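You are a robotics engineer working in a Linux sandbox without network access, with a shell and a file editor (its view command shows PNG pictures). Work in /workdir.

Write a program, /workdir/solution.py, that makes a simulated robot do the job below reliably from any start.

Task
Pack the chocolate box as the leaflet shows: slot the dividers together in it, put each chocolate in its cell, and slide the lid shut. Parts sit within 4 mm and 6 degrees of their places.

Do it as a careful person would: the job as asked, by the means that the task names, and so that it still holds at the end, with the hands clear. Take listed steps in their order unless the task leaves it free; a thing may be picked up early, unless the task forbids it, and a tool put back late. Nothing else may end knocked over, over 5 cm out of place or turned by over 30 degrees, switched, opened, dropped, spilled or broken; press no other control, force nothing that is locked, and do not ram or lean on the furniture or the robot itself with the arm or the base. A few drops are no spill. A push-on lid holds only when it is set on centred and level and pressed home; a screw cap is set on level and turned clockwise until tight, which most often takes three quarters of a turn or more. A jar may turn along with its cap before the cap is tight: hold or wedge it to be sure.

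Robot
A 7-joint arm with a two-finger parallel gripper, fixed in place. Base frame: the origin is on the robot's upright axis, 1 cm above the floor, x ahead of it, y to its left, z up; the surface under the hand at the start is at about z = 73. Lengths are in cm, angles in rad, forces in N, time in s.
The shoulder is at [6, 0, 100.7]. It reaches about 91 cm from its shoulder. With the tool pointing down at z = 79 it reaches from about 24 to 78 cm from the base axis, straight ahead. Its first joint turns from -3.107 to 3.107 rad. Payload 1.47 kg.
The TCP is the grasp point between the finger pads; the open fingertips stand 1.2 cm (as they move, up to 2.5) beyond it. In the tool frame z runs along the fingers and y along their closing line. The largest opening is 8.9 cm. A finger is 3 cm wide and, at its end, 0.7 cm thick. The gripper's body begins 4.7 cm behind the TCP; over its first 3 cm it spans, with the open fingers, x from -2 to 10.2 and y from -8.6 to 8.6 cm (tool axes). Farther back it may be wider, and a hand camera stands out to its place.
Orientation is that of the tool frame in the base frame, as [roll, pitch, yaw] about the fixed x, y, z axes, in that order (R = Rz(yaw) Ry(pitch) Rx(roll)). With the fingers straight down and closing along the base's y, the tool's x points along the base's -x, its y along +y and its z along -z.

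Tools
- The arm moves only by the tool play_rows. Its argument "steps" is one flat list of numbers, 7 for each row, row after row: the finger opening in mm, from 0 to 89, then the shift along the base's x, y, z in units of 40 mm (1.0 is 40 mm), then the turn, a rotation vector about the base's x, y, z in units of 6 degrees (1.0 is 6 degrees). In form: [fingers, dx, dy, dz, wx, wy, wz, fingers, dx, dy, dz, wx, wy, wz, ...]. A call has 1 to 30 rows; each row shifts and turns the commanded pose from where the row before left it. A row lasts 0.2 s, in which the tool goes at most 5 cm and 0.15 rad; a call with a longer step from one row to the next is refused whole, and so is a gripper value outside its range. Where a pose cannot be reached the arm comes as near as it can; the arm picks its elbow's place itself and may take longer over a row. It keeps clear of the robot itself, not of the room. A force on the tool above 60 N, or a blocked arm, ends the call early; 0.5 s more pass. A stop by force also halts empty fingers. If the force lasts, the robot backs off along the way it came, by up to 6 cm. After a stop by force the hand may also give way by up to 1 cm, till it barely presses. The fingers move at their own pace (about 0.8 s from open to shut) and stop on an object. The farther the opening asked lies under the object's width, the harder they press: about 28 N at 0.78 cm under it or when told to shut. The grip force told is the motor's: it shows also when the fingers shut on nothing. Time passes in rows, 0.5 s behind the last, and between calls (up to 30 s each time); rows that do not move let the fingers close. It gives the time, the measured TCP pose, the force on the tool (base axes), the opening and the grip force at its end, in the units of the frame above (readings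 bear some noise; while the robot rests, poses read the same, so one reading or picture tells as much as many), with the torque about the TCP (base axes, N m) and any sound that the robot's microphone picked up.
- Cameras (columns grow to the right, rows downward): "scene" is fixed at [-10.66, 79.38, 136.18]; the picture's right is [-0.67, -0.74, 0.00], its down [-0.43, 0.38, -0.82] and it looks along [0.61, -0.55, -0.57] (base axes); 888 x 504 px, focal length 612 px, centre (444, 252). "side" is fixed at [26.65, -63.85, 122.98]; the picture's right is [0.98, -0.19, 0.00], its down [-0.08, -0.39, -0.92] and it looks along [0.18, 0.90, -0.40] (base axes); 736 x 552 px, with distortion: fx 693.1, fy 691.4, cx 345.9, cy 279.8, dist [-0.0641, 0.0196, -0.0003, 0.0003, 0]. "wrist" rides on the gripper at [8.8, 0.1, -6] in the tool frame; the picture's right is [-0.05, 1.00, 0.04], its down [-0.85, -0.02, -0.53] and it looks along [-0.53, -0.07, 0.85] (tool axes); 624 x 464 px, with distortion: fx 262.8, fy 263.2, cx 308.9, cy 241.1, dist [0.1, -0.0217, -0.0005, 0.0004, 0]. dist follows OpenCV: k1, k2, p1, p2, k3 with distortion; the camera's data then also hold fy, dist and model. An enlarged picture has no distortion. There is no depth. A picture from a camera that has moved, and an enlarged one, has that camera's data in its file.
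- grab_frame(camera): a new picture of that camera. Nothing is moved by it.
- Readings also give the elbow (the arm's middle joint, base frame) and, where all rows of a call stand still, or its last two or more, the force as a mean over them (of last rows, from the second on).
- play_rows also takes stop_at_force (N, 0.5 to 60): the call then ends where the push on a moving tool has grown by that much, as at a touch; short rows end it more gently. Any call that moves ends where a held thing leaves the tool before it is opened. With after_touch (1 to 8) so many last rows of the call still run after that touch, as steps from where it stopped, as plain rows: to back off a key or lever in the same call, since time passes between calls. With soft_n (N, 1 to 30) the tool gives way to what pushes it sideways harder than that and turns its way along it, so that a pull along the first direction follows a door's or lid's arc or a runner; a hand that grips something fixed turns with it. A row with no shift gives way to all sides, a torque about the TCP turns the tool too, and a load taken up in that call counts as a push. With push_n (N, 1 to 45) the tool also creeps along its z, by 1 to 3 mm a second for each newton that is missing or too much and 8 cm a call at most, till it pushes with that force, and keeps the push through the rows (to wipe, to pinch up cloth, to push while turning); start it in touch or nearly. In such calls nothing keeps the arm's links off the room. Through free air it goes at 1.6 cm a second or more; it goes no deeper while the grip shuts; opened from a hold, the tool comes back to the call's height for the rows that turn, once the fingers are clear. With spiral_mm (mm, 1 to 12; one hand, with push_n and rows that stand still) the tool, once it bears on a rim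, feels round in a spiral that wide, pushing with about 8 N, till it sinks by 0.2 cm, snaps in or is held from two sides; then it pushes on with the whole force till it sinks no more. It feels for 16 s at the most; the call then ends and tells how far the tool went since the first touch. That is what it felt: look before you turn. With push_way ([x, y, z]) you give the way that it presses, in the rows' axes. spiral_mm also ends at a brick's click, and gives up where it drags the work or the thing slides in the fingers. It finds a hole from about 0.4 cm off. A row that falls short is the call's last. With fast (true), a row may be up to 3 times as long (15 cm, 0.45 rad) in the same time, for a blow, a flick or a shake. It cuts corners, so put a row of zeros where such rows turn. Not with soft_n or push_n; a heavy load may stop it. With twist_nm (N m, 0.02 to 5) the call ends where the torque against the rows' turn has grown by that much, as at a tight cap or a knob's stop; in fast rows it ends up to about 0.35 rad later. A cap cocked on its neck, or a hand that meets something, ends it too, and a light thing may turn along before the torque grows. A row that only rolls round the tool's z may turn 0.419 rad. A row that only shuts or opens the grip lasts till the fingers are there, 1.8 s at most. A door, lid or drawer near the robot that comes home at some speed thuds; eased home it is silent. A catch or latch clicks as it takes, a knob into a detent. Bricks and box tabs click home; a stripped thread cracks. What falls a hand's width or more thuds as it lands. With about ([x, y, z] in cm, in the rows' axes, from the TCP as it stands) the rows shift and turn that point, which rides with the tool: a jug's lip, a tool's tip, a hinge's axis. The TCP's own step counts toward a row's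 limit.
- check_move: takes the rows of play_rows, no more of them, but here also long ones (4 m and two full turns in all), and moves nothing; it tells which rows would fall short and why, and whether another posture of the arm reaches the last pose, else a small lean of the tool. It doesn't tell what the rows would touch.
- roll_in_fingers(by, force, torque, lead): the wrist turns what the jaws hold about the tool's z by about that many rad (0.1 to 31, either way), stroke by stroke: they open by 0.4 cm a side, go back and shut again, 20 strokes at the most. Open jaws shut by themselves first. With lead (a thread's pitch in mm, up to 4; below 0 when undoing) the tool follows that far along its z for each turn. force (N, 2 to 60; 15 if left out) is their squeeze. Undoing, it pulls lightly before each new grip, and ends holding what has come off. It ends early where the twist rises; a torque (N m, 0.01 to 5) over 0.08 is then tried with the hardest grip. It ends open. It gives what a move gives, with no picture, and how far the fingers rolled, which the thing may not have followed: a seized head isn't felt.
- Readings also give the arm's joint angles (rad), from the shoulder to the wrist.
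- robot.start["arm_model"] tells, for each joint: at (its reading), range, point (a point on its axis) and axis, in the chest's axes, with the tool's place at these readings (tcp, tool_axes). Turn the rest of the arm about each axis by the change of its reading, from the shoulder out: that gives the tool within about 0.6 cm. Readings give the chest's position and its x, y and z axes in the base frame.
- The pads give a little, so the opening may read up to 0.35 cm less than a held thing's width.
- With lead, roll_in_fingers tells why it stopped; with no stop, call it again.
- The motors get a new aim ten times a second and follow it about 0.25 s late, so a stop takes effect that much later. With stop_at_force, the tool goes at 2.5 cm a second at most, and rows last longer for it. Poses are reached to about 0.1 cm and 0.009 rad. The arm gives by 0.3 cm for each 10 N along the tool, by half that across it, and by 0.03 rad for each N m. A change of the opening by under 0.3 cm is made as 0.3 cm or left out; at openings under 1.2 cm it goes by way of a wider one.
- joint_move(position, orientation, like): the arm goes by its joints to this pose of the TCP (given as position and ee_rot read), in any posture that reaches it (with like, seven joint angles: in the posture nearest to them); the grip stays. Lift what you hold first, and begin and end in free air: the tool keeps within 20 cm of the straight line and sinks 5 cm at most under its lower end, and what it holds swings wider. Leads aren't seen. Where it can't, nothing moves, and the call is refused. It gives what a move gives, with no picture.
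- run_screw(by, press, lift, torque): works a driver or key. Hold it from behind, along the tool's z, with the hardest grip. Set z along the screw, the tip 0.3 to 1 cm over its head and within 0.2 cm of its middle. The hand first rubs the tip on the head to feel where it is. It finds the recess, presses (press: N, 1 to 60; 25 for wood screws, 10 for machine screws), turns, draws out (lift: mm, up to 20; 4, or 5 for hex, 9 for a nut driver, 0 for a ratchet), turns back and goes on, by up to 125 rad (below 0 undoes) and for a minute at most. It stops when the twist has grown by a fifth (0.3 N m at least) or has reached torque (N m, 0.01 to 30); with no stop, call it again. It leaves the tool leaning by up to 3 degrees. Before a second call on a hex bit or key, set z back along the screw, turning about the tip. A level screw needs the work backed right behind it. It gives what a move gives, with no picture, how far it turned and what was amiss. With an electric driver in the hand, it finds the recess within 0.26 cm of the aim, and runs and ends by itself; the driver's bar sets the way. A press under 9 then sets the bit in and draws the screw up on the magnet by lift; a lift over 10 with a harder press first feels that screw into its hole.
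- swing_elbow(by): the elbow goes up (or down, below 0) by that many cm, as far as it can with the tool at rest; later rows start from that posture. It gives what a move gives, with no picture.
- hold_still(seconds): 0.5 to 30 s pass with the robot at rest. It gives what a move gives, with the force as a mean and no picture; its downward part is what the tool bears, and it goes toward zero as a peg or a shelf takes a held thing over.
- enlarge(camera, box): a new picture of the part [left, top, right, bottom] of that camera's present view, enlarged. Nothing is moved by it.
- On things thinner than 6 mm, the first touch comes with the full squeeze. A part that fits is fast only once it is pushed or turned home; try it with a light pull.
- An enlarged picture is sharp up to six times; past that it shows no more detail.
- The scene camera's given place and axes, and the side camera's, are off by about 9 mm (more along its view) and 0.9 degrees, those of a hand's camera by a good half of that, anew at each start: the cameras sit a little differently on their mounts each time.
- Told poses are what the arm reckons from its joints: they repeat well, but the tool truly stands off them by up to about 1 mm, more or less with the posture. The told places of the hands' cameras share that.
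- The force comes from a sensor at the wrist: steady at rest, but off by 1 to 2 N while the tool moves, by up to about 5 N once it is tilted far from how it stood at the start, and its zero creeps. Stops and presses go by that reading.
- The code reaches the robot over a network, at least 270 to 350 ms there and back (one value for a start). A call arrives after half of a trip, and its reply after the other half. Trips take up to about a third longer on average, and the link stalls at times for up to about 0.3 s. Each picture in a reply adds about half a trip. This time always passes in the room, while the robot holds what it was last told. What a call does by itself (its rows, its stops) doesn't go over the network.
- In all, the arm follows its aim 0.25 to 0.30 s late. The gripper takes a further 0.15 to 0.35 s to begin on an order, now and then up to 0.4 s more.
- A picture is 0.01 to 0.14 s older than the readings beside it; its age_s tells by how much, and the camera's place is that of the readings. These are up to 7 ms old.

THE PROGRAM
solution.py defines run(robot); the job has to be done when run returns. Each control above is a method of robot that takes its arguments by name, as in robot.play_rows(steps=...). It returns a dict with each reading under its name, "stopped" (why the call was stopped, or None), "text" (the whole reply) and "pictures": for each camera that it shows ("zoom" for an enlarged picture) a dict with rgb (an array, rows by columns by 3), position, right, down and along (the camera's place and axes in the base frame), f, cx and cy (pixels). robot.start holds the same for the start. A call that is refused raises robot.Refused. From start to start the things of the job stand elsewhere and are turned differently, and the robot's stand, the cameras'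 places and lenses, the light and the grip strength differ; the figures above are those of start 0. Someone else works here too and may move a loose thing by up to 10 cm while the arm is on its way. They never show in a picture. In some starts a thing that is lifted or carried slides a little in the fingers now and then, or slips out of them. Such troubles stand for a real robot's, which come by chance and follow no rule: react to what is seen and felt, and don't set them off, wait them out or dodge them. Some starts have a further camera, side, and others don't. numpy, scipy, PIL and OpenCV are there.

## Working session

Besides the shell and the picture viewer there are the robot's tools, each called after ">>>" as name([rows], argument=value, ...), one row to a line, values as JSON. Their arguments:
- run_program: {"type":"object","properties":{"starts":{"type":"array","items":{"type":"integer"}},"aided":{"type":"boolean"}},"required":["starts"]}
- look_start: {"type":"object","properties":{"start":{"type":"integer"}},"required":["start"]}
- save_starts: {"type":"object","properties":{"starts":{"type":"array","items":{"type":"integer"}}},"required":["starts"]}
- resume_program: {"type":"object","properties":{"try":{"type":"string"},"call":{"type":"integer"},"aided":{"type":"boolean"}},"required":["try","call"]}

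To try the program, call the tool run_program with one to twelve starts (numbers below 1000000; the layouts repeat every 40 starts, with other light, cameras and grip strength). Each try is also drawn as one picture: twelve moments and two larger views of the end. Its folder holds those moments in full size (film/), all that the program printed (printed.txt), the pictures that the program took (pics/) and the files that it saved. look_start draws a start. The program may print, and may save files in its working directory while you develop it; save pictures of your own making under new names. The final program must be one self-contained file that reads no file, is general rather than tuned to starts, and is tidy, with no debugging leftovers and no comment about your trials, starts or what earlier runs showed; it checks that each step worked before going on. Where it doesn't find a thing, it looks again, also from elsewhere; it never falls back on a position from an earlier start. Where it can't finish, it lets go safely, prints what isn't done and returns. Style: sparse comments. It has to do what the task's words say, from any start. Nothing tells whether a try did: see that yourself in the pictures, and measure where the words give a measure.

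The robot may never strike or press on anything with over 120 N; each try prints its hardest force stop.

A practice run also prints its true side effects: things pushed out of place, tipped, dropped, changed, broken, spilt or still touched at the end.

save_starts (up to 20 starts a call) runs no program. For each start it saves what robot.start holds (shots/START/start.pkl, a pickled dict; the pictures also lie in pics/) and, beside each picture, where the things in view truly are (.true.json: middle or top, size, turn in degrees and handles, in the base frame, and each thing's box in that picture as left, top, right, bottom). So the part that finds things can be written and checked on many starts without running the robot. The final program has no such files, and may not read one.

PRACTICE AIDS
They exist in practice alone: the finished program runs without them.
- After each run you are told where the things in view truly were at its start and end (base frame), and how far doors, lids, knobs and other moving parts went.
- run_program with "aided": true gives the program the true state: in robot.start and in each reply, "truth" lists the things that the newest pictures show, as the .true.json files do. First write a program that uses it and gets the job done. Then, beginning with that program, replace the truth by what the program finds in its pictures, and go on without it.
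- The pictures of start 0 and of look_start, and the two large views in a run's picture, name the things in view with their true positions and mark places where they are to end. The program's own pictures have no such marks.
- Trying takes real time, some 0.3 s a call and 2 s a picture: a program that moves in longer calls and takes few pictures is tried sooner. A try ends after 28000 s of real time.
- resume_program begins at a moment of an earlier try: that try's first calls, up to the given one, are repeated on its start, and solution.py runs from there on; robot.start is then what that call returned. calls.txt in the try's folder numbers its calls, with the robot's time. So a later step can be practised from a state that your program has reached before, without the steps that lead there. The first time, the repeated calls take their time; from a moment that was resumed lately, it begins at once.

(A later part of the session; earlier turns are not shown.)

>>> run_program(starts=[95,157,71,101], aided=true)

```text
start 95: the program ran to its end; ended at 421 s after 253 calls; force stops 0; side effects: cb brown0 broken; cb gold0 broken; cb cream0 broken; cb red0 broken; cb cream1 broken; cb red1 broken; picture: runs/070_start95/film.png
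truly, at the start (base frame, cm): chocolate box middle [33.6, 43.7, 77.1], turned 29.0 degrees; long divider middle [7.1, 65.1, 76.8], turned 49.0 degrees; short divider middle [11.6, 61.6, 76.8], turned -140.0 degrees; short divider middle [14.0, 58.7, 76.8], turned -140.0 degrees; short divider middle [16.4, 55.9, 76.8], turned 40.0 degrees; dark chocolate truffle middle [46.7, 17.0, 76.7], turned -19.0 degrees; gold foil praline middle [46.7, 7.1, 76.8], turned 120.0 degrees; white chocolate praline middle [42.0, 14.8, 76.4], turned -155.0 degrees; red foil praline middle [50.0, 4.4, 76.5], turned -175.0 degrees; white chocolate praline middle [39.9, 20.3, 76.4], turned 165.0 degrees; red foil praline middle [54.4, 4.7, 76.5], turned -16.0 degrees; dark chocolate truffle middle [45.9, 21.4, 76.7], turned 79.0 degrees; gold foil praline middle [51.6, 14.2, 76.8], turned 133.0 degrees; sliding lid middle [50.5, 33.5, 77.0], turned -12.0 degrees; divider block middle [12.8, 60.1, 75.5], turned -50.0 degrees
truly, at the end (base frame, cm): chocolate box middle [33.6, 43.7, 77.1], turned 29.0 degrees; long divider middle [7.1, 65.1, 76.8], turned 49.0 degrees; short divider middle [11.6, 61.6, 76.8], turned -140.0 degrees; short divider middle [14.0, 58.7, 76.8], turned -140.0 degrees; short divider middle [16.4, 55.9, 76.8], turned 40.0 degrees; dark chocolate truffle middle [46.7, 17.0, 76.7], turned -19.0 degrees; gold foil praline middle [46.8, 7.1, 76.8], turned 120.0 degrees; white chocolate praline middle [42.0, 14.8, 76.4], turned -155.0 degrees; red foil praline middle [50.0, 4.4, 76.5], turned -180.0 degrees; white chocolate praline middle [40.0, 20.5, 76.4], turned 166.0 degrees; red foil praline middle [54.5, 4.7, 76.5], turned -17.0 degrees; dark chocolate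 truffle middle [46.0, 21.6, 76.7], turned 85.0 degrees; gold foil praline middle [51.5, 14.2, 76.8], turned 133.0 degrees; sliding lid middle [50.5, 33.5, 77.0], turned -12.0 degrees; chocolate platter middle [47.4, 12.6, 75.1], turned -56.0 degrees; lid rest middle [52.4, 33.6, 75.4], turned -61.0 degrees
0 troubles; done

start 157: the program ran to its end; ended at 533 s after 297 calls; force stops 0; side effects: cb brown0 broken; cb red0 broken; cb brown1 broken; cb gold1 broken; picture: runs/070_start157/film.png
truly, at the start (base frame, cm): chocolate box middle [21.3, 50.5, 75.7], turned -137.0 degrees; long divider middle [3.3, 62.3, 75.4], turned 70.0 degrees; short divider middle [6.4, 61.1, 75.4], turned -117.0 degrees; short divider middle [12.7, 59.7, 75.4], turned -115.0 degrees; short divider middle [15.3, 56.4, 75.4], turned -124.0 degrees; dark chocolate truffle middle [51.7, 15.8, 75.4], turned 96.0 degrees; gold foil praline middle [35.6, 25.2, 75.5], turned -20.0 degrees; white chocolate praline middle [36.7, 19.0, 75.2], turned -23.0 degrees; red foil praline middle [46.5, 21.5, 75.3], turned -138.0 degrees; white chocolate praline middle [39.5, 21.9, 75.2], turned 74.0 degrees; red foil praline middle [43.0, 12.6, 75.3], turned 123.0 degrees; dark chocolate truffle middle [31.7, 22.7, 75.4], turned 50.0 degrees; gold foil praline middle [48.6, 10.3, 75.5], turned -108.0 degrees; sliding lid middle [44.8, 34.9, 75.7], turned -91.0 degrees; divider block middle [10.0, 60.9, 74.2], turned -29.0 degrees; lid rest middle [45.2, 33.8, 74.1], turned -43.0 degrees
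truly, at the end (base frame, cm): chocolate box middle [21.3, 50.5, 75.7], turned -137.0 degrees; long divider middle [3.3, 62.3, 75.4], turned 70.0 degrees; short divider middle [6.4, 61.1, 75.4], turned -117.0 degrees; short divider middle [12.7, 59.7, 75.4], turned -115.0 degrees; short divider middle [15.3, 56.4, 75.4], turned -124.0 degrees; dark chocolate truffle middle [51.8, 15.9, 75.4], turned 94.0 degrees; gold foil praline middle [35.6, 25.2, 75.5], turned -20.0 degrees; white chocolate praline middle [36.9, 19.1, 75.2], turned -23.0 degrees; red foil praline middle [46.5, 21.5, 75.3], turned -138.0 degrees; white chocolate praline middle [39.5, 21.9, 75.2], turned 76.0 degrees; red foil praline middle [43.0, 12.6, 75.3], turned 124.0 degrees; dark chocolate truffle middle [31.6, 22.6, 75.4], turned 52.0 degrees; gold foil praline middle [48.7, 10.3, 75.5], turned -107.0 degrees; sliding lid middle [44.8, 34.9, 75.7], turned -91.0 degrees; chocolate platter middle [41.4, 19.0, 73.9], turned -33.0 degrees; lid rest middle [45.2, 33.8, 74.1], turned -43.0 degrees
0 troubles; done

start 71: the program ran to its end; ended at 648 s after 357 calls; force stops 0; side effects: none; picture: runs/070_start71/film.png
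truly, at the start (base frame, cm): chocolate box middle [26.8, 33.0, 75.8], turned 152.0 degrees; long divider middle [13.7, 61.2, 75.5], turned 21.0 degrees; short divider middle [13.1, 58.2, 75.5], turned -168.0 degrees; short divider middle [14.0, 56.3, 75.5], turned -161.0 degrees; short divider middle [15.5, 50.4, 74.9], turned -165.0 degrees; dark chocolate truffle middle [46.0, 11.5, 75.5], turned -147.0 degrees; gold foil praline middle [36.8, 16.4, 75.6], turned 63.0 degrees; white chocolate praline middle [40.6, 15.6, 75.2], turned -39.0 degrees; red foil praline middle [50.9, 14.8, 75.3], turned 173.0 degrees; white chocolate praline middle [45.8, 17.3, 75.2], turned 106.0 degrees; red foil praline middle [42.0, 20.3, 75.3], turned -80.0 degrees; dark chocolate truffle middle [56.2, 5.7, 75.5], turned -69.0 degrees; gold foil praline middle [50.1, 6.9, 75.6], turned -24.0 degrees; sliding lid middle [58.0, 20.4, 75.8], turned 123.0 degrees; chocolate platter middle [46.7, 13.1, 74.0], turned -50.0 degrees; lid rest middle [59.4, 19.3, 74.2], turned -41.0 degrees
truly, at the end (base frame, cm): chocolate box middle [26.8, 33.0, 75.8], turned 152.0 degrees; long divider middle [13.7, 61.2, 75.5], turned 21.0 degrees; short divider middle [13.1, 58.2, 75.5], turned -168.0 degrees; short divider middle [14.0, 56.3, 75.5], turned -161.0 degrees; short divider middle [15.5, 50.4, 74.9], turned -165.0 degrees; dark chocolate truffle middle [46.5, 11.6, 75.5], turned -149.0 degrees; gold foil praline middle [36.9, 16.4, 75.6], turned 54.0 degrees; white chocolate praline middle [43.0, 13.7, 75.3], turned -44.0 degrees; red foil praline middle [51.1, 14.8, 75.3], turned 174.0 degrees; white chocolate praline middle [46.0, 17.3, 75.3], turned 104.0 degrees; red foil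 praline middle [42.2, 20.5, 75.3], turned -72.0 degrees; dark chocolate truffle middle [56.5, 5.6, 75.5], turned -71.0 degrees; gold foil praline middle [50.3, 7.0, 75.6], turned -20.0 degrees; sliding lid middle [58.0, 20.4, 75.8], turned 123.0 degrees; chocolate platter middle [46.9, 13.2, 74.0], turned -50.0 degrees; lid rest middle [59.4, 19.3, 74.2], turned -41.0 degrees
0 troubles; done

start 101: the program ran to its end; ended at 683 s after 409 calls; force stops 0; side effects: none; picture: runs/070_start101/film.png
truly, at the start (base frame, cm): chocolate box middle [26.5, 44.7, 76.4], turned 34.0 degrees; long divider middle [7.8, 70.0, 76.1], turned 53.0 degrees; short divider middle [8.3, 69.3, 76.1], turned -123.0 degrees; short divider middle [10.7, 67.4, 76.1], turned -125.0 degrees; short divider middle [15.3, 63.7, 76.1], turned 56.0 degrees; dark chocolate truffle middle [53.5, 24.3, 76.0], turned 52.0 degrees; gold foil praline middle [48.8, 22.8, 76.2], turned -76.0 degrees; white chocolate praline middle [44.0, 24.6, 75.8], turned -76.0 degrees; red foil praline middle [52.4, 15.6, 75.9], turned -48.0 degrees; white chocolate praline middle [50.0, 30.9, 75.8], turned -43.0 degrees; red foil praline middle [56.1, 21.1, 75.9], turned -67.0 degrees; dark chocolate truffle middle [44.5, 35.9, 76.0], turned 79.0 degrees; gold foil praline middle [41.5, 31.8, 76.2], turned -4.0 degrees; sliding lid middle [60.9, 34.4, 76.4], turned 6.0 degrees; divider block middle [10.8, 66.8, 74.9], turned -34.0 degrees
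truly, at the end (base frame, cm): chocolate box middle [26.5, 44.7, 76.4], turned 34.0 degrees; long divider middle [7.8, 70.0, 76.1], turned 53.0 degrees; short divider middle [8.3, 69.3, 76.1], turned -123.0 degrees; short divider middle [10.7, 67.4, 76.1], turned -125.0 degrees; short divider middle [15.3, 63.7, 76.1], turned 56.0 degrees; dark chocolate truffle middle [53.9, 24.5, 76.0], turned 55.0 degrees; gold foil praline middle [52.1, 19.9, 76.2], turned -81.0 degrees; white chocolate praline middle [44.5, 24.8, 75.8], turned -75.0 degrees; red foil praline middle [52.7, 15.6, 75.9], turned -45.0 degrees; white chocolate praline middle [50.5, 31.0, 75.8], turned -42.0 degrees; red foil praline middle [56.5, 21.2, 75.9], turned -61.0 degrees; dark chocolate truffle middle [45.0, 36.1, 76.0], turned 79.0 degrees; gold foil praline middle [42.0, 31.9, 76.2], turned -3.0 degrees; sliding lid middle [60.9, 34.4, 76.4], turned 6.0 degrees; chocolate platter middle [49.6, 26.4, 74.5], turned -48.0 degrees; lid rest middle [60.9, 33.1, 74.8], turned -45.0 degrees
0 troubles; done
```

```bash
cd /workdir && grep RES runs/070_*/notes.txt | sed 's/runs.070_start//; s/.notes.txt:#[0-9]* RES//; s/0\.\([0-9][0-9]\)\//\1\//g'; grep " T " runs/070_start95/notes.txt | cut -d' ' -f3 | tr '\n' ' '
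```

```text
101 A dark 15/13.3 18/14.5 18/13.4 18/12.2
101 B dark 15/8.5 10/10.0 10/11.1 10/10.5 15/10.4 10/8.9 15/9.0 10/10.2 18/8.5 10/10.3 07/11.7 18/8.6 18/9.9 07/9.8 18/8.6 10/9.4
101 C gold 18/8.9 10/11.9 10/12.4 10/11.9 10/9.2 10/10.6 10/11.7 15/10.8 18/8.9 15/10.2 07/10.7 18/9.9 18/8.2 10/9.8 15/11.1 15/9.6
101 A gold 15/15.9 21/12.3 10/15.6 18/14.4
101 B red  15/9.9 10/9.6 18/8.0 10/10.2 15/9.1 15/9.8 07/9.5 15/10.3 15/9.9 15/9.1 10/10.2 10/9.9 38/0.1(18/4.4)
101 C red  10/11.9 18/9.8 10/12.7 10/12.4 18/10.6 10/10.0 15/10.3 10/8.6 18/10.6 18/8.7 10/9.4 10/9.3 18/9.5 15/9.6 18/8.3 18/9.2
101 A whit 21/12.5 18/12.1 15/13.1 15/16.3
101 B whit 15/9.4 10/10.2 07/11.0 07/12.3 10/10.7 15/8.0 15/9.7 10/9.6 07/9.5 15/10.1 15/7.0 15/9.7 15/9.3 18/8.0 15/7.8 15/10.4
157 B dark 21/4.6 18/6.2 21/5.7 44/0.1
157 C dark 18/6.6 21/7.9 21/6.5 21/6.0 21/5.9 21/5.7 28/4.2 31/6.5 21/6.1 21/5.9 21/5.5 28/3.4 31/2.9 28/2.6 48/0.2(08/0.1)
157 A gold 31/8.0 31/7.5 31/6.6 31/7.2
157 B gold 21/4.7 31/4.7 18/5.0 44/0.8(02/0.0)
157 C red  18/5.7 21/6.6 44/1.2
157 A red  38/5.9 31/7.6 35/5.5 35/6.8
157 B whit 15/8.5 18/6.4 18/7.8 18/5.5 15/6.3 18/6.8 18/6.1 18/7.0 18/5.5 18/6.2 15/6.3 15/6.6 18/7.4 15/6.1 21/5.1 21/6.7
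157 C whit 21/7.6 21/7.9 18/8.5 21/6.3 28/5.4 18/5.9 18/7.1 28/4.9 21/7.6 28/6.1 18/6.3 18/7.3 21/6.6 21/6.7 21/5.9 28/5.4
71 C dark 12/11.2 12/10.1 08/11.5 12/11.4 12/11.9 12/12.7 12/12.9 12/11.6 12/9.1 19/8.0 12/10.1 12/9.6 15/11.2 12/12.6 19/10.0 12/9.4
71 A dark 25/11.5 15/13.5 25/12.4 19/11.4
71 B gold 15/8.8 08/9.8 08/9.1 08/9.0 08/9.0 15/8.9 08/9.4 08/8.7 08/8.7 19/7.7 15/8.4 08/9.7 19/8.4 15/9.7 15/8.5 19/9.6
71 C gold 19/9.3 19/10.0 12/9.0 15/8.7 12/11.8 12/12.4 19/8.4 12/9.6 19/8.9 15/9.0 12/8.8 12/12.3 19/8.5 12/9.5 15/8.5 15/8.1
71 A red  15/13.5 15/15.4 25/12.0 25/12.6
71 B red  19/6.7 19/7.7 15/9.3 12/9.8 12/9.0 15/9.7 15/9.3 12/9.5 39/2.8(19/6.9)
71 C whit 12/9.3 12/11.6 12/11.5 12/11.7 12/11.0 12/9.6 12/10.7 12/11.5 15/9.1 12/11.5 12/11.9 12/11.7 12/11.0 12/12.2 12/11.4 12/11.5
71 A whit 15/15.2 19/12.5 15/15.5 15/14.4
95 A dark 34/7.7 34/4.5 38/3.8(38/6.7) 42/4.6
95 B dark 18/7.9 22/5.3 22/6.9 18/5.9 22/5.8 18/4.3 18/5.4 26/4.5 18/7.4 18/6.4 22/4.5 38/0.8
95 C gold 26/4.0 26/5.7 22/4.4 42/0.0(10/0.0)
95 A gold 30/6.7 30/8.6 26/6.9 26/8.9
95 B red  26/4.5 18/4.6 18/6.0 38/0.0(58/12.9)
95 C red  14/8.0 22/6.8 18/6.7 18/7.1 22/8.2 22/6.5 26/6.0 22/6.5 18/6.6 18/5.8 22/5.2 22/5.1 42/0.3
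95 A whit 38/7.0 34/5.8 34/4.7 38/5.7
95 B whit 22/6.7 26/5.3 22/3.7 22/5.8 26/2.8 18/4.8 42/0.1
1.50 1.60 1.60 1.50 1.50 1.50 1.50 1.60 1.60 1.60 1.50 1.50 1.50 1.60 1.60 1.60 1.50 1.50 1.60 1.50 1.50 1.60 1.50 
```

```bash
cd /workdir && wc -l src/*.py && cat src/k_steps.py
```

```text
   147 src/a_base.py
    18 src/a_debug.py
   224 src/b_arm.py
   218 src/c_view.py
    72 src/c_w.py
    27 src/d_kit.py
    61 src/e_leaflet.py
    76 src/f_box.py
   120 src/g_dividers.py
    52 src/g_fallen.py
   150 src/h_sweets.py
   241 src/j_job.py
  1037 src/k_steps.py
  2443 total
# ---------------------------------------------------------------- the steps

class Stock:
    """Where to look first for parts of one sort: where one slipped out, then where they were."""

    def __init__(self, bench):
        self.bench, self.spot, self.lost = bench, None, None

    def places(self):
        if self.lost is not None:
            yield self.lost
            self.lost = None
        if self.spot is not None:
            yield self.spot


class Step:
    """A piece of the job: `act` works at it and `done` looks whether it is finished."""

    name, tries = "", 6

    def __init__(self, bench, stock=None):
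        self.bench, self.arm, self.eyes, self.scale = bench, bench.arm, bench.eyes, bench.scale
        self.stock, self.attempt = stock or Stock(bench), 0

    def run(self):
        for self.attempt in range(self.tries + 1):
            try:
                if self.attempt and self.done():
                    return
                if self.attempt < self.tries:
                    self.act()
            except Trouble as trouble:
                print(f"{self.name}: {trouble}.")
                note('at', self.arm.pose.p, self.arm.reply['time'], self.arm.reply['stopped'])
                if isinstance(trouble, Slipped) and self.bench.source:
                    self.stock.lost = flat(self.arm.pose.p) + (self.arm.table + 1.5) * Z
                    self.bench.let_go(self.bench.source[1])
                self.bench.put_back()
        raise Trouble("it did not work after several attempts")

    def make_room(self):
        """Checks each new place of the box, and moves the box if it cannot be worked on there."""
        bench = self.bench
        if bench.station is None or norm(bench.box.p - bench.station) > 2:
            with suppress(Trouble):
                PlaceBox(bench).run()
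            bench.station = bench.box.p


def bare_table(view, plan, box, scale, taken):
    """Each grid point's distance from anything but the table top and the box."""
    colour = np.log(cv2.GaussianBlur(plan.picture(view, view.colour, box.p[2]), (0, 0), 0.8) + 8)
    tint = np.dstack([colour[..., 0] - colour[..., 1], colour[..., 2] - colour[..., 1], colour[..., 1]])
    beyond = (abs(box.inv()(plan.ground)) - scale * BOX_HALF)[..., :2].max(2)
    usual = np.nanmedian(tint[(beyond > 2) & (beyond < 7)], 0)
    bare = (abs(tint - usual + (0, 0, 0.15)) < (0.06, 0.06, 0.4)).all(2)
    bare = ndimage.median_filter(bare, 3) | (beyond < 1.8)
    bare[plan.index(taken)] = False
    return ndimage.distance_transform_edt(np.pad(bare, 1))[1:-1, 1:-1] * plan.cell


class PlaceBox(Step):
    """Moves the box, only if need be: to where the arm can fill and shut it, or back to where it stood."""

    name, tries = "Making room", 3

    def __init__(self, bench, home=None, keep_off=NO_LOAD):
        super().__init__(bench)
        self.home, self.keep_off = home, keep_off

    def awkward(self, box):
        def at(x, yaws):
            return min(self.arm.effort(box @ Pose(vec(x, 0, 8), pointing_down(yaw))) for yaw in yaws)

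        across = math.pi / 2, -math.pi / 2
        lid = min(at(10, [yaw]) + at(31, [yaw]) for yaw in across)
        astray = 0 if self.home is None else norm(box.p - self.home)
        return lid if math.isinf(lid) else lid + at(-7, across) + at(0, (0, math.pi)) + max(0, astray - 1)

    def done(self):
        return self.awkward(self.bench.box) < 4

    def act(self):
        bench, arm = self.bench, self.arm
        if self.done():
            return
        arm.asked = WIDE
        goal, grip, lift = self.choose(self.eyes.look_from(ring(bench.box.p, 40), 42))
        bench.look_at_box()
        note('moving box', goal.p - bench.box.p, wrap(goal.yaw - bench.box.yaw) / DEG, lift)
        bench.hover(bench.box @ grip, 1.9)
        if not bench.track_box(self.eyes.look()):
            raise Trouble("the box is no longer where it was")
        bench.take(bench.box @ grip, BOX_WALL * self.scale)
        try:
            arm.line(arm.pose.moved(lift * Z), 1.0)
            arm.line((goal @ grip).moved(lift * Z), 1.2)
            arm.feel(goal @ grip, 6, 0.3)
        finally:
            held = arm.pose @ grip.inv()
            bench.box = level(flat(held.p) + arm.table * Z, held.yaw)
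            bench.let_go(1.9)
            bench.look_at_box()

    def choose(self, view):
        """The nearest easy place for the box, the grip on its wall and how high to lift it."""
        box, scale = self.bench.box, self.scale
        plan = Plan(box.p, 30, 0.3)
        free = bare_table(view, plan, box, scale, self.keep_off)
        foot = scale * BOX_HALF * lattice(np.linspace(-1, 1, 15), np.linspace(-1, 1, 9))
        walls = [pair for side in (1, -1) for pair in grips(scale * vec(0, side * 4.975, 3.55), BOX_WALL)]
        places = []
        for shift, degrees in itertools.product(lattice(range(-12, 13, 2), range(-12, 13, 2)), range(-140, 141, 10)):
            goal = level(box.p + shift, box.yaw + degrees * DEG)
            room = free[plan.index(goal(foot))].min()
            if room > 0.8:
                cost = 0.1 * norm(shift) + (norm(shift) > 4.5) + abs(degrees) / 60 + max(0, 1.8 - room)
                places.append((cost, goal))
        options = []
        for cost, goal in sorted(places, key=lambda place: place[0]):
            if options and cost > min(option[0] for option in options):
                break
            cost += self.awkward(goal)
            if math.isfinite(cost):
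                way = [box.blend(goal, share) for share in np.linspace(0, 1, 11)]
                clear = min(free[plan.index(pose(foot))].min() for pose in way) > 0.6
                options += [(cost + 2 * (not clear) + lean + self.arm.effort(*(pose @ grip for pose in way[::2])) / 3,
                             (goal, grip, 0.7 if clear else 4.8)) for lean, grip in walls if lean < 1.6]
        return cheapest(options, "there is no room to turn the box")


class Divider(Step):
    """Takes a divider off the block and pushes it down between the box's ribs."""

    tries = 9

    def __init__(self, bench, stock, length, x):
        super().__init__(bench, stock)
        self.length = length
        self.name = "The long divider" if length == LONG else f"Short divider {SLOTS.index(x) + 1}"
        self.seat = level(self.scale * vec(x, 0, BOX_FLOOR + DIVIDER_HIGH), 0 if length == LONG else math.pi / 2)
        self.in_slot, self.tried, self.awkward, self.released = None, [], False, False

    def done(self):
        view = self.bench.look_at_box(self.slant())
        seat, fits = self.bench.box @ self.seat, []
        for height, pitch in itertools.product(np.arange(0, 2.9, 0.4), (0, -1.4, 1.4)):
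            guess = seat.nudged(vec(0, 0, height, 0, pitch / self.length, 0))
            pose, score = fit(divider_top(self.length, ends=False), self.scale, guess, [view],
                              (0, 0, 0.3, 0, 0.08, 0), (0.25, 0.2, 0.15, 0.1))
            fits.append((score * min(1.0, 1.5 * shine([view], pose, 0.8 * self.length)), pose))
        score, pose = max(fits, key=lambda pair: pair[0])
        self.in_slot = pose if score > 0.5 else None
        note(self.name, score, pose.p[2] - seat.p[2], pose.tilt, level=2)
        return score > 0.5 and pose.p[2] - seat.p[2] + abs(pose.x[2]) * self.length / 2 < 0.28

    def slant(self):
        """Looking across the divider shows how high it stands."""
        outward = self.bench.box.R.T @ toward(self.arm.bearing(self.bench.box.p))
        return 0.55 * self.seat.y * (1 if self.seat.y @ outward > 0 else -1)

    def act(self):
        if self.in_slot is not None:
            return self.press()
        self.make_room()
        stock = self.stock
        if self.released:
            stock.lost, stock.across, self.released = self.bench.box(self.seat.p / 2), None, False
        stock.find(self.length)
        try:
            fallen = [face for length, face in stock.fallen if length == self.length]
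            options = self.options(stock.standing)
            if fallen and (self.bench.in_box(fallen[0].p) or not options):
                grip = Fallen(self, stock.examine(self.length, fallen[self.attempt % len(fallen)])).fetch()
            else:
                grip = self.fetch(*cheapest(options, "no divider can be gripped"))
            self.insert(grip)
            self.released = True
        except Trouble:
            stock.across = None
            raise

    def seats(self, grip):
        seat = self.bench.box @ self.seat
        return [(self.arm.effort(pose @ grip, self.bench.above(pose @ grip, CARRY)), pose)
                for pose in (seat, seat.reversed())]

    def grips(self, depths):
        """The grips on the faces with which the divider can be put in its slot, with their costs."""
        spots = (2.3, -2.3, 0, 6.7, -6.7) if self.length == LONG else (2.2, -2.2, 0)
        for x, depth in itertools.product(spots, depths):
            for lean, grip in grips(vec(x * self.scale, 0, -depth), DIVIDER_THICK):
                cost = min(cost for cost, _ in self.seats(grip))
                if math.isfinite(cost):
                    yield cost + lean + (depth < 1) + 0.4 * abs(abs(x) - 2.2) + 0.7 * (x * grip.x[0] > 0), grip

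    def options(self, standing):
        options = []
        for part in (pose for length, pose in standing if length == self.length):
            obstacles = self.stock.obstacles(part)
            misses = sum(norm(part.p - spot) < 0.3 for spot in self.tried)
            for (cost, grip), opening in itertools.product(self.grips((1.1, 0.6)), (1.3, 0.8)):
                for skew in sorted(range(-20, 21, 4), key=abs):
                    pose = skewed(part @ grip, skew)
                    effort = self.arm.effort(pose, self.bench.above(pose, HOVER))
                    room = finger_room(pose, opening, obstacles)
                    if math.isfinite(effort) and room > 0.05:
                        cost += effort + abs(skew) / 2 + 8 * max(0, 0.35 - room) + 4 * (misses + (opening < 1))
                        options.append((cost, (part, grip, skew, opening)))
                        break
        return options

    def fetch(self, part, grip, skew, opening):
        bench = self.bench
        note('grip', grip.p, grip.tilt / DEG, skew, opening, level=2)
        self.tried.append(part.p)
        bench.hover(skewed(part @ grip, skew), opening)
        view = self.eyes.look(around(part, (self.length / 2, 0), 1))
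        part, score = fit(divider_top(self.length), self.scale, part, [view],
                          (0.1, 0.2, 0, 0, 0, 0.03), (0.25, 0.2, 0.15, 0.1))
        score *= min(1.0, 1.5 * shine([view], part, self.length * self.scale))
        note('hover', score, level=2)
        if score < 0.45:
            raise Trouble("the divider is no longer where it was")
        bench.take(skewed(part @ grip, skew), DIVIDER_THICK * self.scale, slack=0.17 + abs(skew) / 40)
        grip = part.inv() @ skewed(self.arm.pose, -skew)
        self.arm.rise(CARRY, 1.0)
        return grip

    def insert(self, grip):
        bench, scale = self.bench, self.scale
        seat = bench.box.inv() @ cheapest(self.seats(grip), "the slot is out of reach")
        clear = (BOX_TOP - BOX_FLOOR) * scale + 0.5
        for aside, along in ((0, 0), (0, 0), (0.1, 0.1), (-0.1, -0.1), (0.15, -0.2), (-0.15, 0.2)):
            grip = self.in_hand(bench.carry_to_box(seat @ grip, clear), grip)
            goal = bench.box @ seat @ grip.moved(vec(along, aside, 0))
            if self.lower(goal):
                return bench.let_go(1.3)
            note('blocked', self.arm.pose.p - goal.p, self.arm.reply['force'])
        raise Trouble("the divider does not go between the ribs")

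    def lower(self, goal):
        """Goes just past the rim, the ribs' tops and the notches in turn; False if one of them bears."""
        arm, scale, free = self.arm, self.scale, math.inf
        for height, tolerance in ((BOX_TOP - BOX_FLOOR, 0.06), (DIVIDER_HIGH, 0.045), (DIVIDER_HIGH / 2, None)):
            if tolerance:
                ready = goal.moved((height * scale + 0.35) * Z)
                arm.play(arm.steps(arm.pose, ready, 2.0))
                arm.settle(ready, tolerance, self.length / 2)
            before, free = free, arm.weigh()
            past = goal.moved((height * scale - 0.45) * Z)
            if free - before > 1.3 or arm.feel(past, 5, 0.3) or arm.weigh() - free > 0.9:
                note('bears', height, free - before, arm.reply['force'][2] - free)
                return False
            note('lower', height, arm.pose.p - goal.p, arm.reply['force'][2] - free)
        arm.feel(goal.moved(-0.1 * Z), 6, 0.3)
        note('gap', arm.pose.p - goal.p, arm.reply['force'], level=2)
        return True

    def in_hand(self, view, grip):
        """The grip as it is now, since the divider may have slid."""
        afar = self.bench.from_afar()
        if afar and self.show_face(afar, grip):
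            view, afar = self.eyes.look(), self.bench.from_afar()
        expected = self.arm.pose @ grip.inv()
        part, score = held_divider(view, afar, self.length, self.scale, expected, grip(2 * Z))
        note('in hand', score, expected.inv()(part.p), turn_of(expected.R.T @ part.R), level=2)
        if self.arm.opening < 0.12:
            raise Slipped("the divider is no longer in the fingers")
        return part.inv() @ self.arm.pose if score > 0.5 else grip

    def show_face(self, views, grip):
        """Turns the divider if these cameras see it only end on, and tells whether it did."""
        def breadth(pose):
            return max(abs(unit(view.pose.p - pose.p) @ pose.y) for view in views)

        arm, part = self.arm, self.arm.pose @ grip.inv()
        if breadth(part) > 0.45:
            return False
        turned = [part.nudged(vec(0, 0, 1.5, 0, 0, degrees * DEG)) for degrees in sorted(range(-45, 46, 15), key=abs)]
        arm.line(turned[0] @ grip)
        arm.line(min(turned, key=lambda pose: arm.effort(pose @ grip) + 10 * max(0, 0.55 - breadth(pose))) @ grip)
        note('shown', breadth(part), breadth(arm.pose @ grip.inv()))
        return True

    def press(self):
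        """Presses a divider that stands high in its slot with the shut fingertips."""
        bench, arm, top = self.bench, self.arm, self.in_slot
        x = math.copysign(min(abs(top.x[2]) * 30, 0.25 * self.length), top.x[2])
        seat = bench.box @ self.seat
        poses = [(lean, seat @ grip) for lean, grip in grips(x * X, 0, np.arange(4) * math.pi / 2)]
        pose = cheapest([(3 * lean + arm.effort(pose), pose) for lean, pose in poses], "the slot is out of reach")
        arm.asked = 0
< truncated lines 310-751 >
...oved(bench.box.R @ stroke)
                arm.play(arm.steps(arm.pose, goal, 0.15), push_n=2.5, push_way=[0, 0, -1])
                note('nudged', arm.pose.p - goal.p, arm.reply['force'], free)
                return


ENTRY = 1.3  # how deep the first stroke takes the lid's tip


class Lid(Step):
    """Takes the lid by its handle, feeds it into the grooves and pushes it shut."""

    name, tries = "The lid", 8

    def __init__(self, bench):
        super().__init__(bench)
        self.shut = Pose(self.scale * vec(BOX_WALL - BOX_HALF[0] + LID_HALF[0], 0, GROOVE + LID_THICK))
        self.mouth = (2 * BOX_HALF[0] - BOX_WALL) * self.scale
        self.handle = Pose(self.scale * flat(HANDLE))
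        self.tips = lattice((-9,), (-4.5, 4.5))
        self.in_grooves, self.home, self.pushes, self.hidden = None, None, 0, False

    def in_box(self, out, lift=0.0):
        """The lid's pose when it lacks this much of being shut."""
        return self.bench.box @ self.shut.moved(out * X + lift * Z)

    def done(self):
        self.arm.asked = WIDE
        beyond = 17 if self.in_grooves is None else max(12, self.in_grooves + 1)
        view, fits = self.bench.look_at_box(distance=30, beyond=beyond), []
        for out in np.arange(0, self.mouth - 3, 0.5):
            lid, score = fit_lid([view], self.scale, self.in_box(out), (0.4, 0.1, 0.05, 0, 0, 0.01), LID_ENDS)
            window = math.prod(support([(view, edge.at(lid, self.scale))], 0.25, 0.35) for edge in LID_WINDOW)
            fits.append((lid, (0.9 + 0.1 * score) * window * has_handle([view], lid, self.scale)))
        lid, score = strongest(fits)
        out = self.in_box(0).inv()(lid.p)[0]
        self.in_grooves = out if score > 0.4 else None
        note('lid at', score, out)
        return score > 0.4 and out < 0.1 + 0.02 * self.pushes

    def act(self):
        if self.in_grooves is not None:
            return self.push(self.in_grooves)
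        if self.home is None:
            self.home = self.bench.box.p
        lid = self.find()
        depth = self.depth(lid)
        if depth is None:
            with suppress(Trouble):
                PlaceBox(self.bench, self.home, LID_FRAME.at(lid, self.scale).points).run()
        elif depth > 4:
            return self.push(self.mouth - depth)
        options = self.options(lid)
        if all(math.isinf(cost) for cost, _ in options):
            return self.drag(lid)
        grip = self.fetch(lid, *cheapest(options, ""))
        if depth is None:
            return self.feed(grip)
        free = self.arm.weigh() - 0.4
        self.arm.play(self.arm.steps(self.arm.pose, self.in_box(self.mouth - depth, 0.1) @ grip, 0.5))
        self.bench.from_afar(10)
        self.slide(grip, depth, free)
        self.let_go(grip)

    def depth(self, lid):
        """How far the lid's tip already sticks in the grooves, if it does."""
        x, y, z = self.in_box(self.mouth).inv()(lid(-self.scale * LID_HALF[0] * X)) + self.scale * LID_HALF[0] * X
        return -x if x < -0.2 and abs(y) < 0.7 and abs(z) < 0.55 and lid.x @ self.bench.box.x > 0.97 else None

    def find(self):
        bench = self.bench
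        self.arm.asked = WIDE
        for spot in itertools.chain(self.stock.places(), (lid_spot(bench, views) for views in bench.surveys())):
            if spot is not None:
                views = self.eyes.look_twice(spot, 13)
                lid, score = strongest(lid_in(views, flat(spot) + (self.arm.table + height) * Z, 12, self.scale)
                                       for height in (1.2, 3.8))
                note('lid', score, level=2)
                if score > 0.65:
                    self.stock.spot = lid.p
                    return lid
        raise Trouble("the lid is not to be seen")

    def width(self, grip):
        return 2 * self.scale * HANDLE_HALF[abs(grip.y).argmax()]

    def faces_away(self, grip):
        """Whether the wrist camera is on the side of the handle where there is no lid."""
        return grip.x[0] > 0.5

    def grips(self):
        """Grips across the handle and, at a price, on its ends."""
        tip = self.handle.p + 0.3 * Z
        for price, half, yaw in zip((0, 1.5), HANDLE_HALF, (math.pi / 2, 0)):
            for lean, grip in grips(tip, 2 * half * self.scale, (yaw, yaw + math.pi)):
                yield price + lean, grip.moved(1.15 * math.sin(grip.tilt) * Z)

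    def options(self, lid):
        """Grips with their skews; only in the narrow grip does the lid turn to follow the pads."""
        options = []
        for (cost, grip), skew in itertools.product(self.grips(), range(-15, 16, 3)):
            cost += abs(skew) / 3.5 * self.width(grip) + 3 * self.faces_away(grip)
            grip = grip.moved((self.width(grip) / 2 + 0.7) * abs(skew) * DEG * Z)
            if abs(grip.y[1]) > 0.5:
                grip, skew = skewed(grip, skew), 0
            pose = skewed(lid @ grip, skew)
            cost += self.arm.effort(pose, self.bench.above(pose, HOVER),
                                    self.in_box(self.mouth - 8) @ grip, self.in_box(self.mouth + 2.5) @ grip)
            options.append((cost if cost < 20 else math.inf, (grip, skew)))
        return options

    def drag(self, lid):
        shift = -12 * toward(self.arm.bearing(lid.p))
        self.bench.drag(lid(lattice((0, -2, -4, -6), (0, -2, 2))), shift)
        self.stock.spot = lid.p + shift

    def fetch(self, lid, grip, skew):
        bench, arm = self.bench, self.arm
        note('lid grip', self.width(grip), grip.tilt / DEG, skew, lid.tilt / DEG)
        bench.hover(skewed(lid @ grip, skew), self.width(grip) + 1.3)
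        lid, score = fit(LID_FRAME, self.scale, lid, [self.eyes.look()], (0.5, 0.5, 0.05, 0, 0, 0.04))
        note('hover', score, level=2)
        if score < 0.55:
            raise Trouble("the lid is no longer where it was")
        bench.take(skewed(lid @ grip, skew), self.width(grip), slack=0.45 + abs(skew) / 40)
        return lid.inv() @ skewed(arm.pose, -skew)

    def locate(self, views, lid, slack, wide):
        """The lid's pose in the views; a wide search tries it drooping and rolled, the mildest first."""
        fits = [(lid, 0)]
        turns = lattice((0, -2, 2, -4, 4), np.arange(-9, 7.1, 0.75)) if wide else [0 * Z]
        for angles in sorted(turns, key=norm):
            if views and strongest(fits)[1] < 0.8:
                guess = lid @ self.handle.nudged(np.r_[0 * Z, angles * DEG]) @ self.handle.inv()
                pose, score = fit_lid(views, self.scale, guess, slack)
                fits.append((pose, score - 0.03 * (wrap(pose.yaw - guess.yaw) / slack[5]) ** 2))
        seen, score = strongest(fits)
        if views: note('lid in hand', len(views), len(fits), score, lid.inv()(seen(-9 * X)) + 9 * X, turn_of(lid.R.T @ seen.R), level=2)
        return (seen, True) if score > 0.6 else (lid, False)

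    def in_hand(self, grip):
        """The grip as it is now: the wrist camera shows how the lid sits, the others where its tip hangs."""
        close = [] if self.faces_away(grip) else [self.eyes.look()]
        lid, known = self.locate(close, self.arm.pose @ grip.inv(), (0.1, 0.5, 0.3, 0.08, 0.03, 0.03), True)
        afar = self.bench.from_afar(10)
        lid, seen = self.locate(afar, lid, (0.1, 0.1, 0.1, 0.008, 0.01 if known else 0.03, 0.007), not known)
        if not (known or seen) and (close or afar and not self.hidden):
            self.hidden = not close  # if the arm hides it again, touch alone has to do
            raise Trouble("the lid is not seen to sit right in the fingers")
        return lid.inv() @ self.arm.pose

    def feed(self, grip):
        """Brings the lid's tip into the grooves; where it misses them, the box gives way."""
        bench, arm = self.bench, self.arm
        arm.load = grip.inv()(around(Pose(), LID_HALF, 0))
        for lift in (0.12, 0.23, 0.02):
            self.approach(grip)
            grip = self.aim(grip, self.in_box(self.mouth + 0.5, lift))
            free = arm.weigh()
            stopped = arm.feel(arm.pose.moved(-(0.5 + ENTRY) * bench.box.x - 0.1 * Z), 6, 0.3)
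            depth = ENTRY - bench.shoved()
            entered = not stopped and (bench.watching and depth > 0.85 or depth > 0.3 and self.held_down(free))
            if entered and self.slide(grip, depth, free) > 3:
                return self.let_go(grip)
            note('!! lid blocked', lift, depth, entered)
            arm.line(self.in_box(self.mouth + 2.5, lift) @ grip, 0.6)
            if entered and self.held_down(free):
                return self.let_go(grip)
        raise Trouble("the lid does not enter the grooves")

    def approach(self, grip):
        """Looks at the box from over it, then brings the lid in front of its open end."""
        bench, arm = self.bench, self.arm
        arm.rise(CARRY + 2, 1.0)
        poses = [(0.1 * out, arm.raised(self.in_box(out) @ grip, CARRY + 5)) for out in (1, 5, 9, 13)]
        arm.travel(min(poses, key=lambda pair: pair[0] + arm.effort(pair[1]))[1], 2.5)
        if not bench.track_box(self.eyes.look(), enough=0.62 - 0.04 * self.attempt):
            raise Trouble("the box is no longer where it was")
        arm.travel(bench.above(self.in_box(self.mouth + 2.5) @ grip, CARRY + 2), 2.5)
        arm.line(self.in_box(self.mouth + 2.5, 0.5) @ grip, 1.0)

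    def aim(self, grip, ready):
        """Lines the lid up by sight and by touch, and anew if it has slid in the fingers meanwhile."""
        arm = self.arm
        grip = self.in_hand(grip)
        for _ in range(4):
            for _ in range(2):
                arm.settle(ready @ grip, 0.05, 18)
                grip = self.in_hand(grip)
                if abs((arm.pose @ grip.inv())(self.tips) - ready(self.tips)).max() < 0.15:
                    break
            seen, felt = grip, self.touched(grip)
            arm.settle(ready @ felt, 0.05, 18)
            grip = self.in_hand(seen)
            slid = (arm.pose @ grip.inv())(self.tips) - (arm.pose @ seen.inv())(self.tips)
            note('slid', slid[:, 2])
            if abs(slid[:, 2].mean()) < 0.15:
                return felt
        arm.settle(ready @ grip, 0.05, 18)
        return grip

    def touched(self, grip):
        """The grip with the tip's height set right by a touch on top of the rails."""
        arm, top, error = self.arm, (BOX_TOP - GROOVE) * self.scale, 0.0
        outside, inside = (self.in_box(self.mouth + out, top + 0.6) @ grip for out in (0.5, -1.3))
        arm.line(outside, 1.0)
        arm.line(inside, 1.0)
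        free, height = arm.weigh(), 0.6
        for drop in np.arange(0.3, 1.4, 0.2):
            arm.line(inside.moved(-drop * Z))
            bearing = arm.weigh() - free
            clear, height = height, ((arm.pose @ grip.inv())(-8 * X) - self.in_box(0, top).p)[2]
            note('tip', height, bearing)
            if bearing > 0.6:
                error = min(height + 0.045 * bearing, clear + 0.02)
                break
        arm.line(inside, 1.0)
        arm.line(outside, 1.0)
        note('tip error', error)
        return self.handle.nudged(vec(0, 0, 0, 0, error / 16.3, 0)) @ self.handle.inv() @ grip

    def held_down(self, free):
        """Tells whether the tip lies under the rails, by lifting it a little."""
        arm, pose = self.arm, self.arm.pose
        for lift in (0.25, 0.5, 0.75):
            arm.line(pose.moved(lift * Z))
            note('lifted', lift, arm.reply['force'][2] - free)
            if arm.weigh() - free < -0.7:
                arm.line(pose)
                return True
        return False

    def slide(self, grip, depth, free):
        """Slides the lid on until the grooves can bear it, and gives its depth; it must not lift the box."""
        bench, arm = self.bench, self.arm
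        track, shoved, stuck = (bench.box.inv() @ arm.pose).moved(depth * X), 0.0, False
        way = ENTRY - depth
        try:
            while depth + 1.2 * min(shoved, 2) < (7 if bench.watching else 9) and shoved < 3.5 and not stuck:
                wanted, least = (0.8, 0.25) if way > 0.5 else (0.15, -0.8)
                for _ in range(4):
                    bearing = arm.weigh() - free
                    error = bearing - wanted
                    if abs(error) > 0.55:
                        track = track.moved(np.clip(0.04 * error + math.copysign(0.045, error), -0.16, 0.16) * Z)
                    if bearing > least:
                        break
                    arm.line(bench.box @ track.moved(-depth * X))
                    note('lowered', bearing)
                note('bearing', bearing)
                stuck = arm.feel(bench.box @ track.moved(-(depth + 2.2) * X), 8, 0.45)
                way = bench.shoved()
                depth, shoved = track.p[0] - bench.box.inv()(arm.pose.p)[0], shoved + way
        except Trouble:
            self.let_go(grip)
            raise
        return depth

    def let_go(self, grip):
        self.stock.spot = (self.arm.pose @ grip.inv()).p
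        self.bench.let_go(self.width(grip) + 1.3)

    def push(self, out):
        """Eases the lid home with the finger behind its handle.

        Short rising strokes take the lid's weight off the grooves, so that the loose box stays put."""
        bench, arm = self.bench, self.arm
        grip = cheapest([(3 * cost + arm.effort(self.in_box(0) @ grip, self.in_box(out) @ grip), grip)
                         for cost, grip in self.grips() if abs(grip.y[0]) > 0.5], "the lid's handle is out of reach")
        arm.asked = self.width(grip) + 1.6
        arm.travel(bench.above(self.in_box(out) @ grip, CARRY))
        if arm.feel(self.in_box(out) @ grip):
            raise Trouble("the fingers met something on the way down")
        path, stroke = [arm.pose], ((1.35, 0.85), (0.95, 0.85), (1.05, 0))
        for start, (ahead, lift) in itertools.product(np.arange(out, 1.5, -0.65), stroke):
            corner = self.in_box(start - ahead, lift) @ grip
            path += arm.steps(path[-1], corner, 0.35) + [corner]
        arm.play(path[1:] + arm.steps(path[-1], self.in_box(-1.6, 0.4) @ grip, 0.35), stop_at_force=15)
        self.pushes += 1
        note('pushed', arm.reply['force'], arm.reply['stopped'])
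        arm.line(arm.pose.moved(0.6 * bench.box.x))


def run(robot):
    bench = Bench(robot)
    doing = "Looking over the table"
    try:
        bench.survey()
        bench.read_leaflet()
        bench.measure_box()
        stock, platter = DividerStock(bench), Platter(bench)
        steps = [Divider(bench, stock, LONG, 0.0)] + [Divider(bench, stock, SHORT, x) for x in SLOTS]
        steps += [Chocolate(bench, platter, index) for index in range(len(CELLS))]
        steps += [Lid(bench)]
        for step in steps:
            doing = step.name
            step.run()
        print("The box is packed and its lid is shut.")
    except Exception as trouble:
        print(f"Not done from this step on. {doing}: {trouble}.")
    with suppress(Trouble):
        bench.put_back()
```

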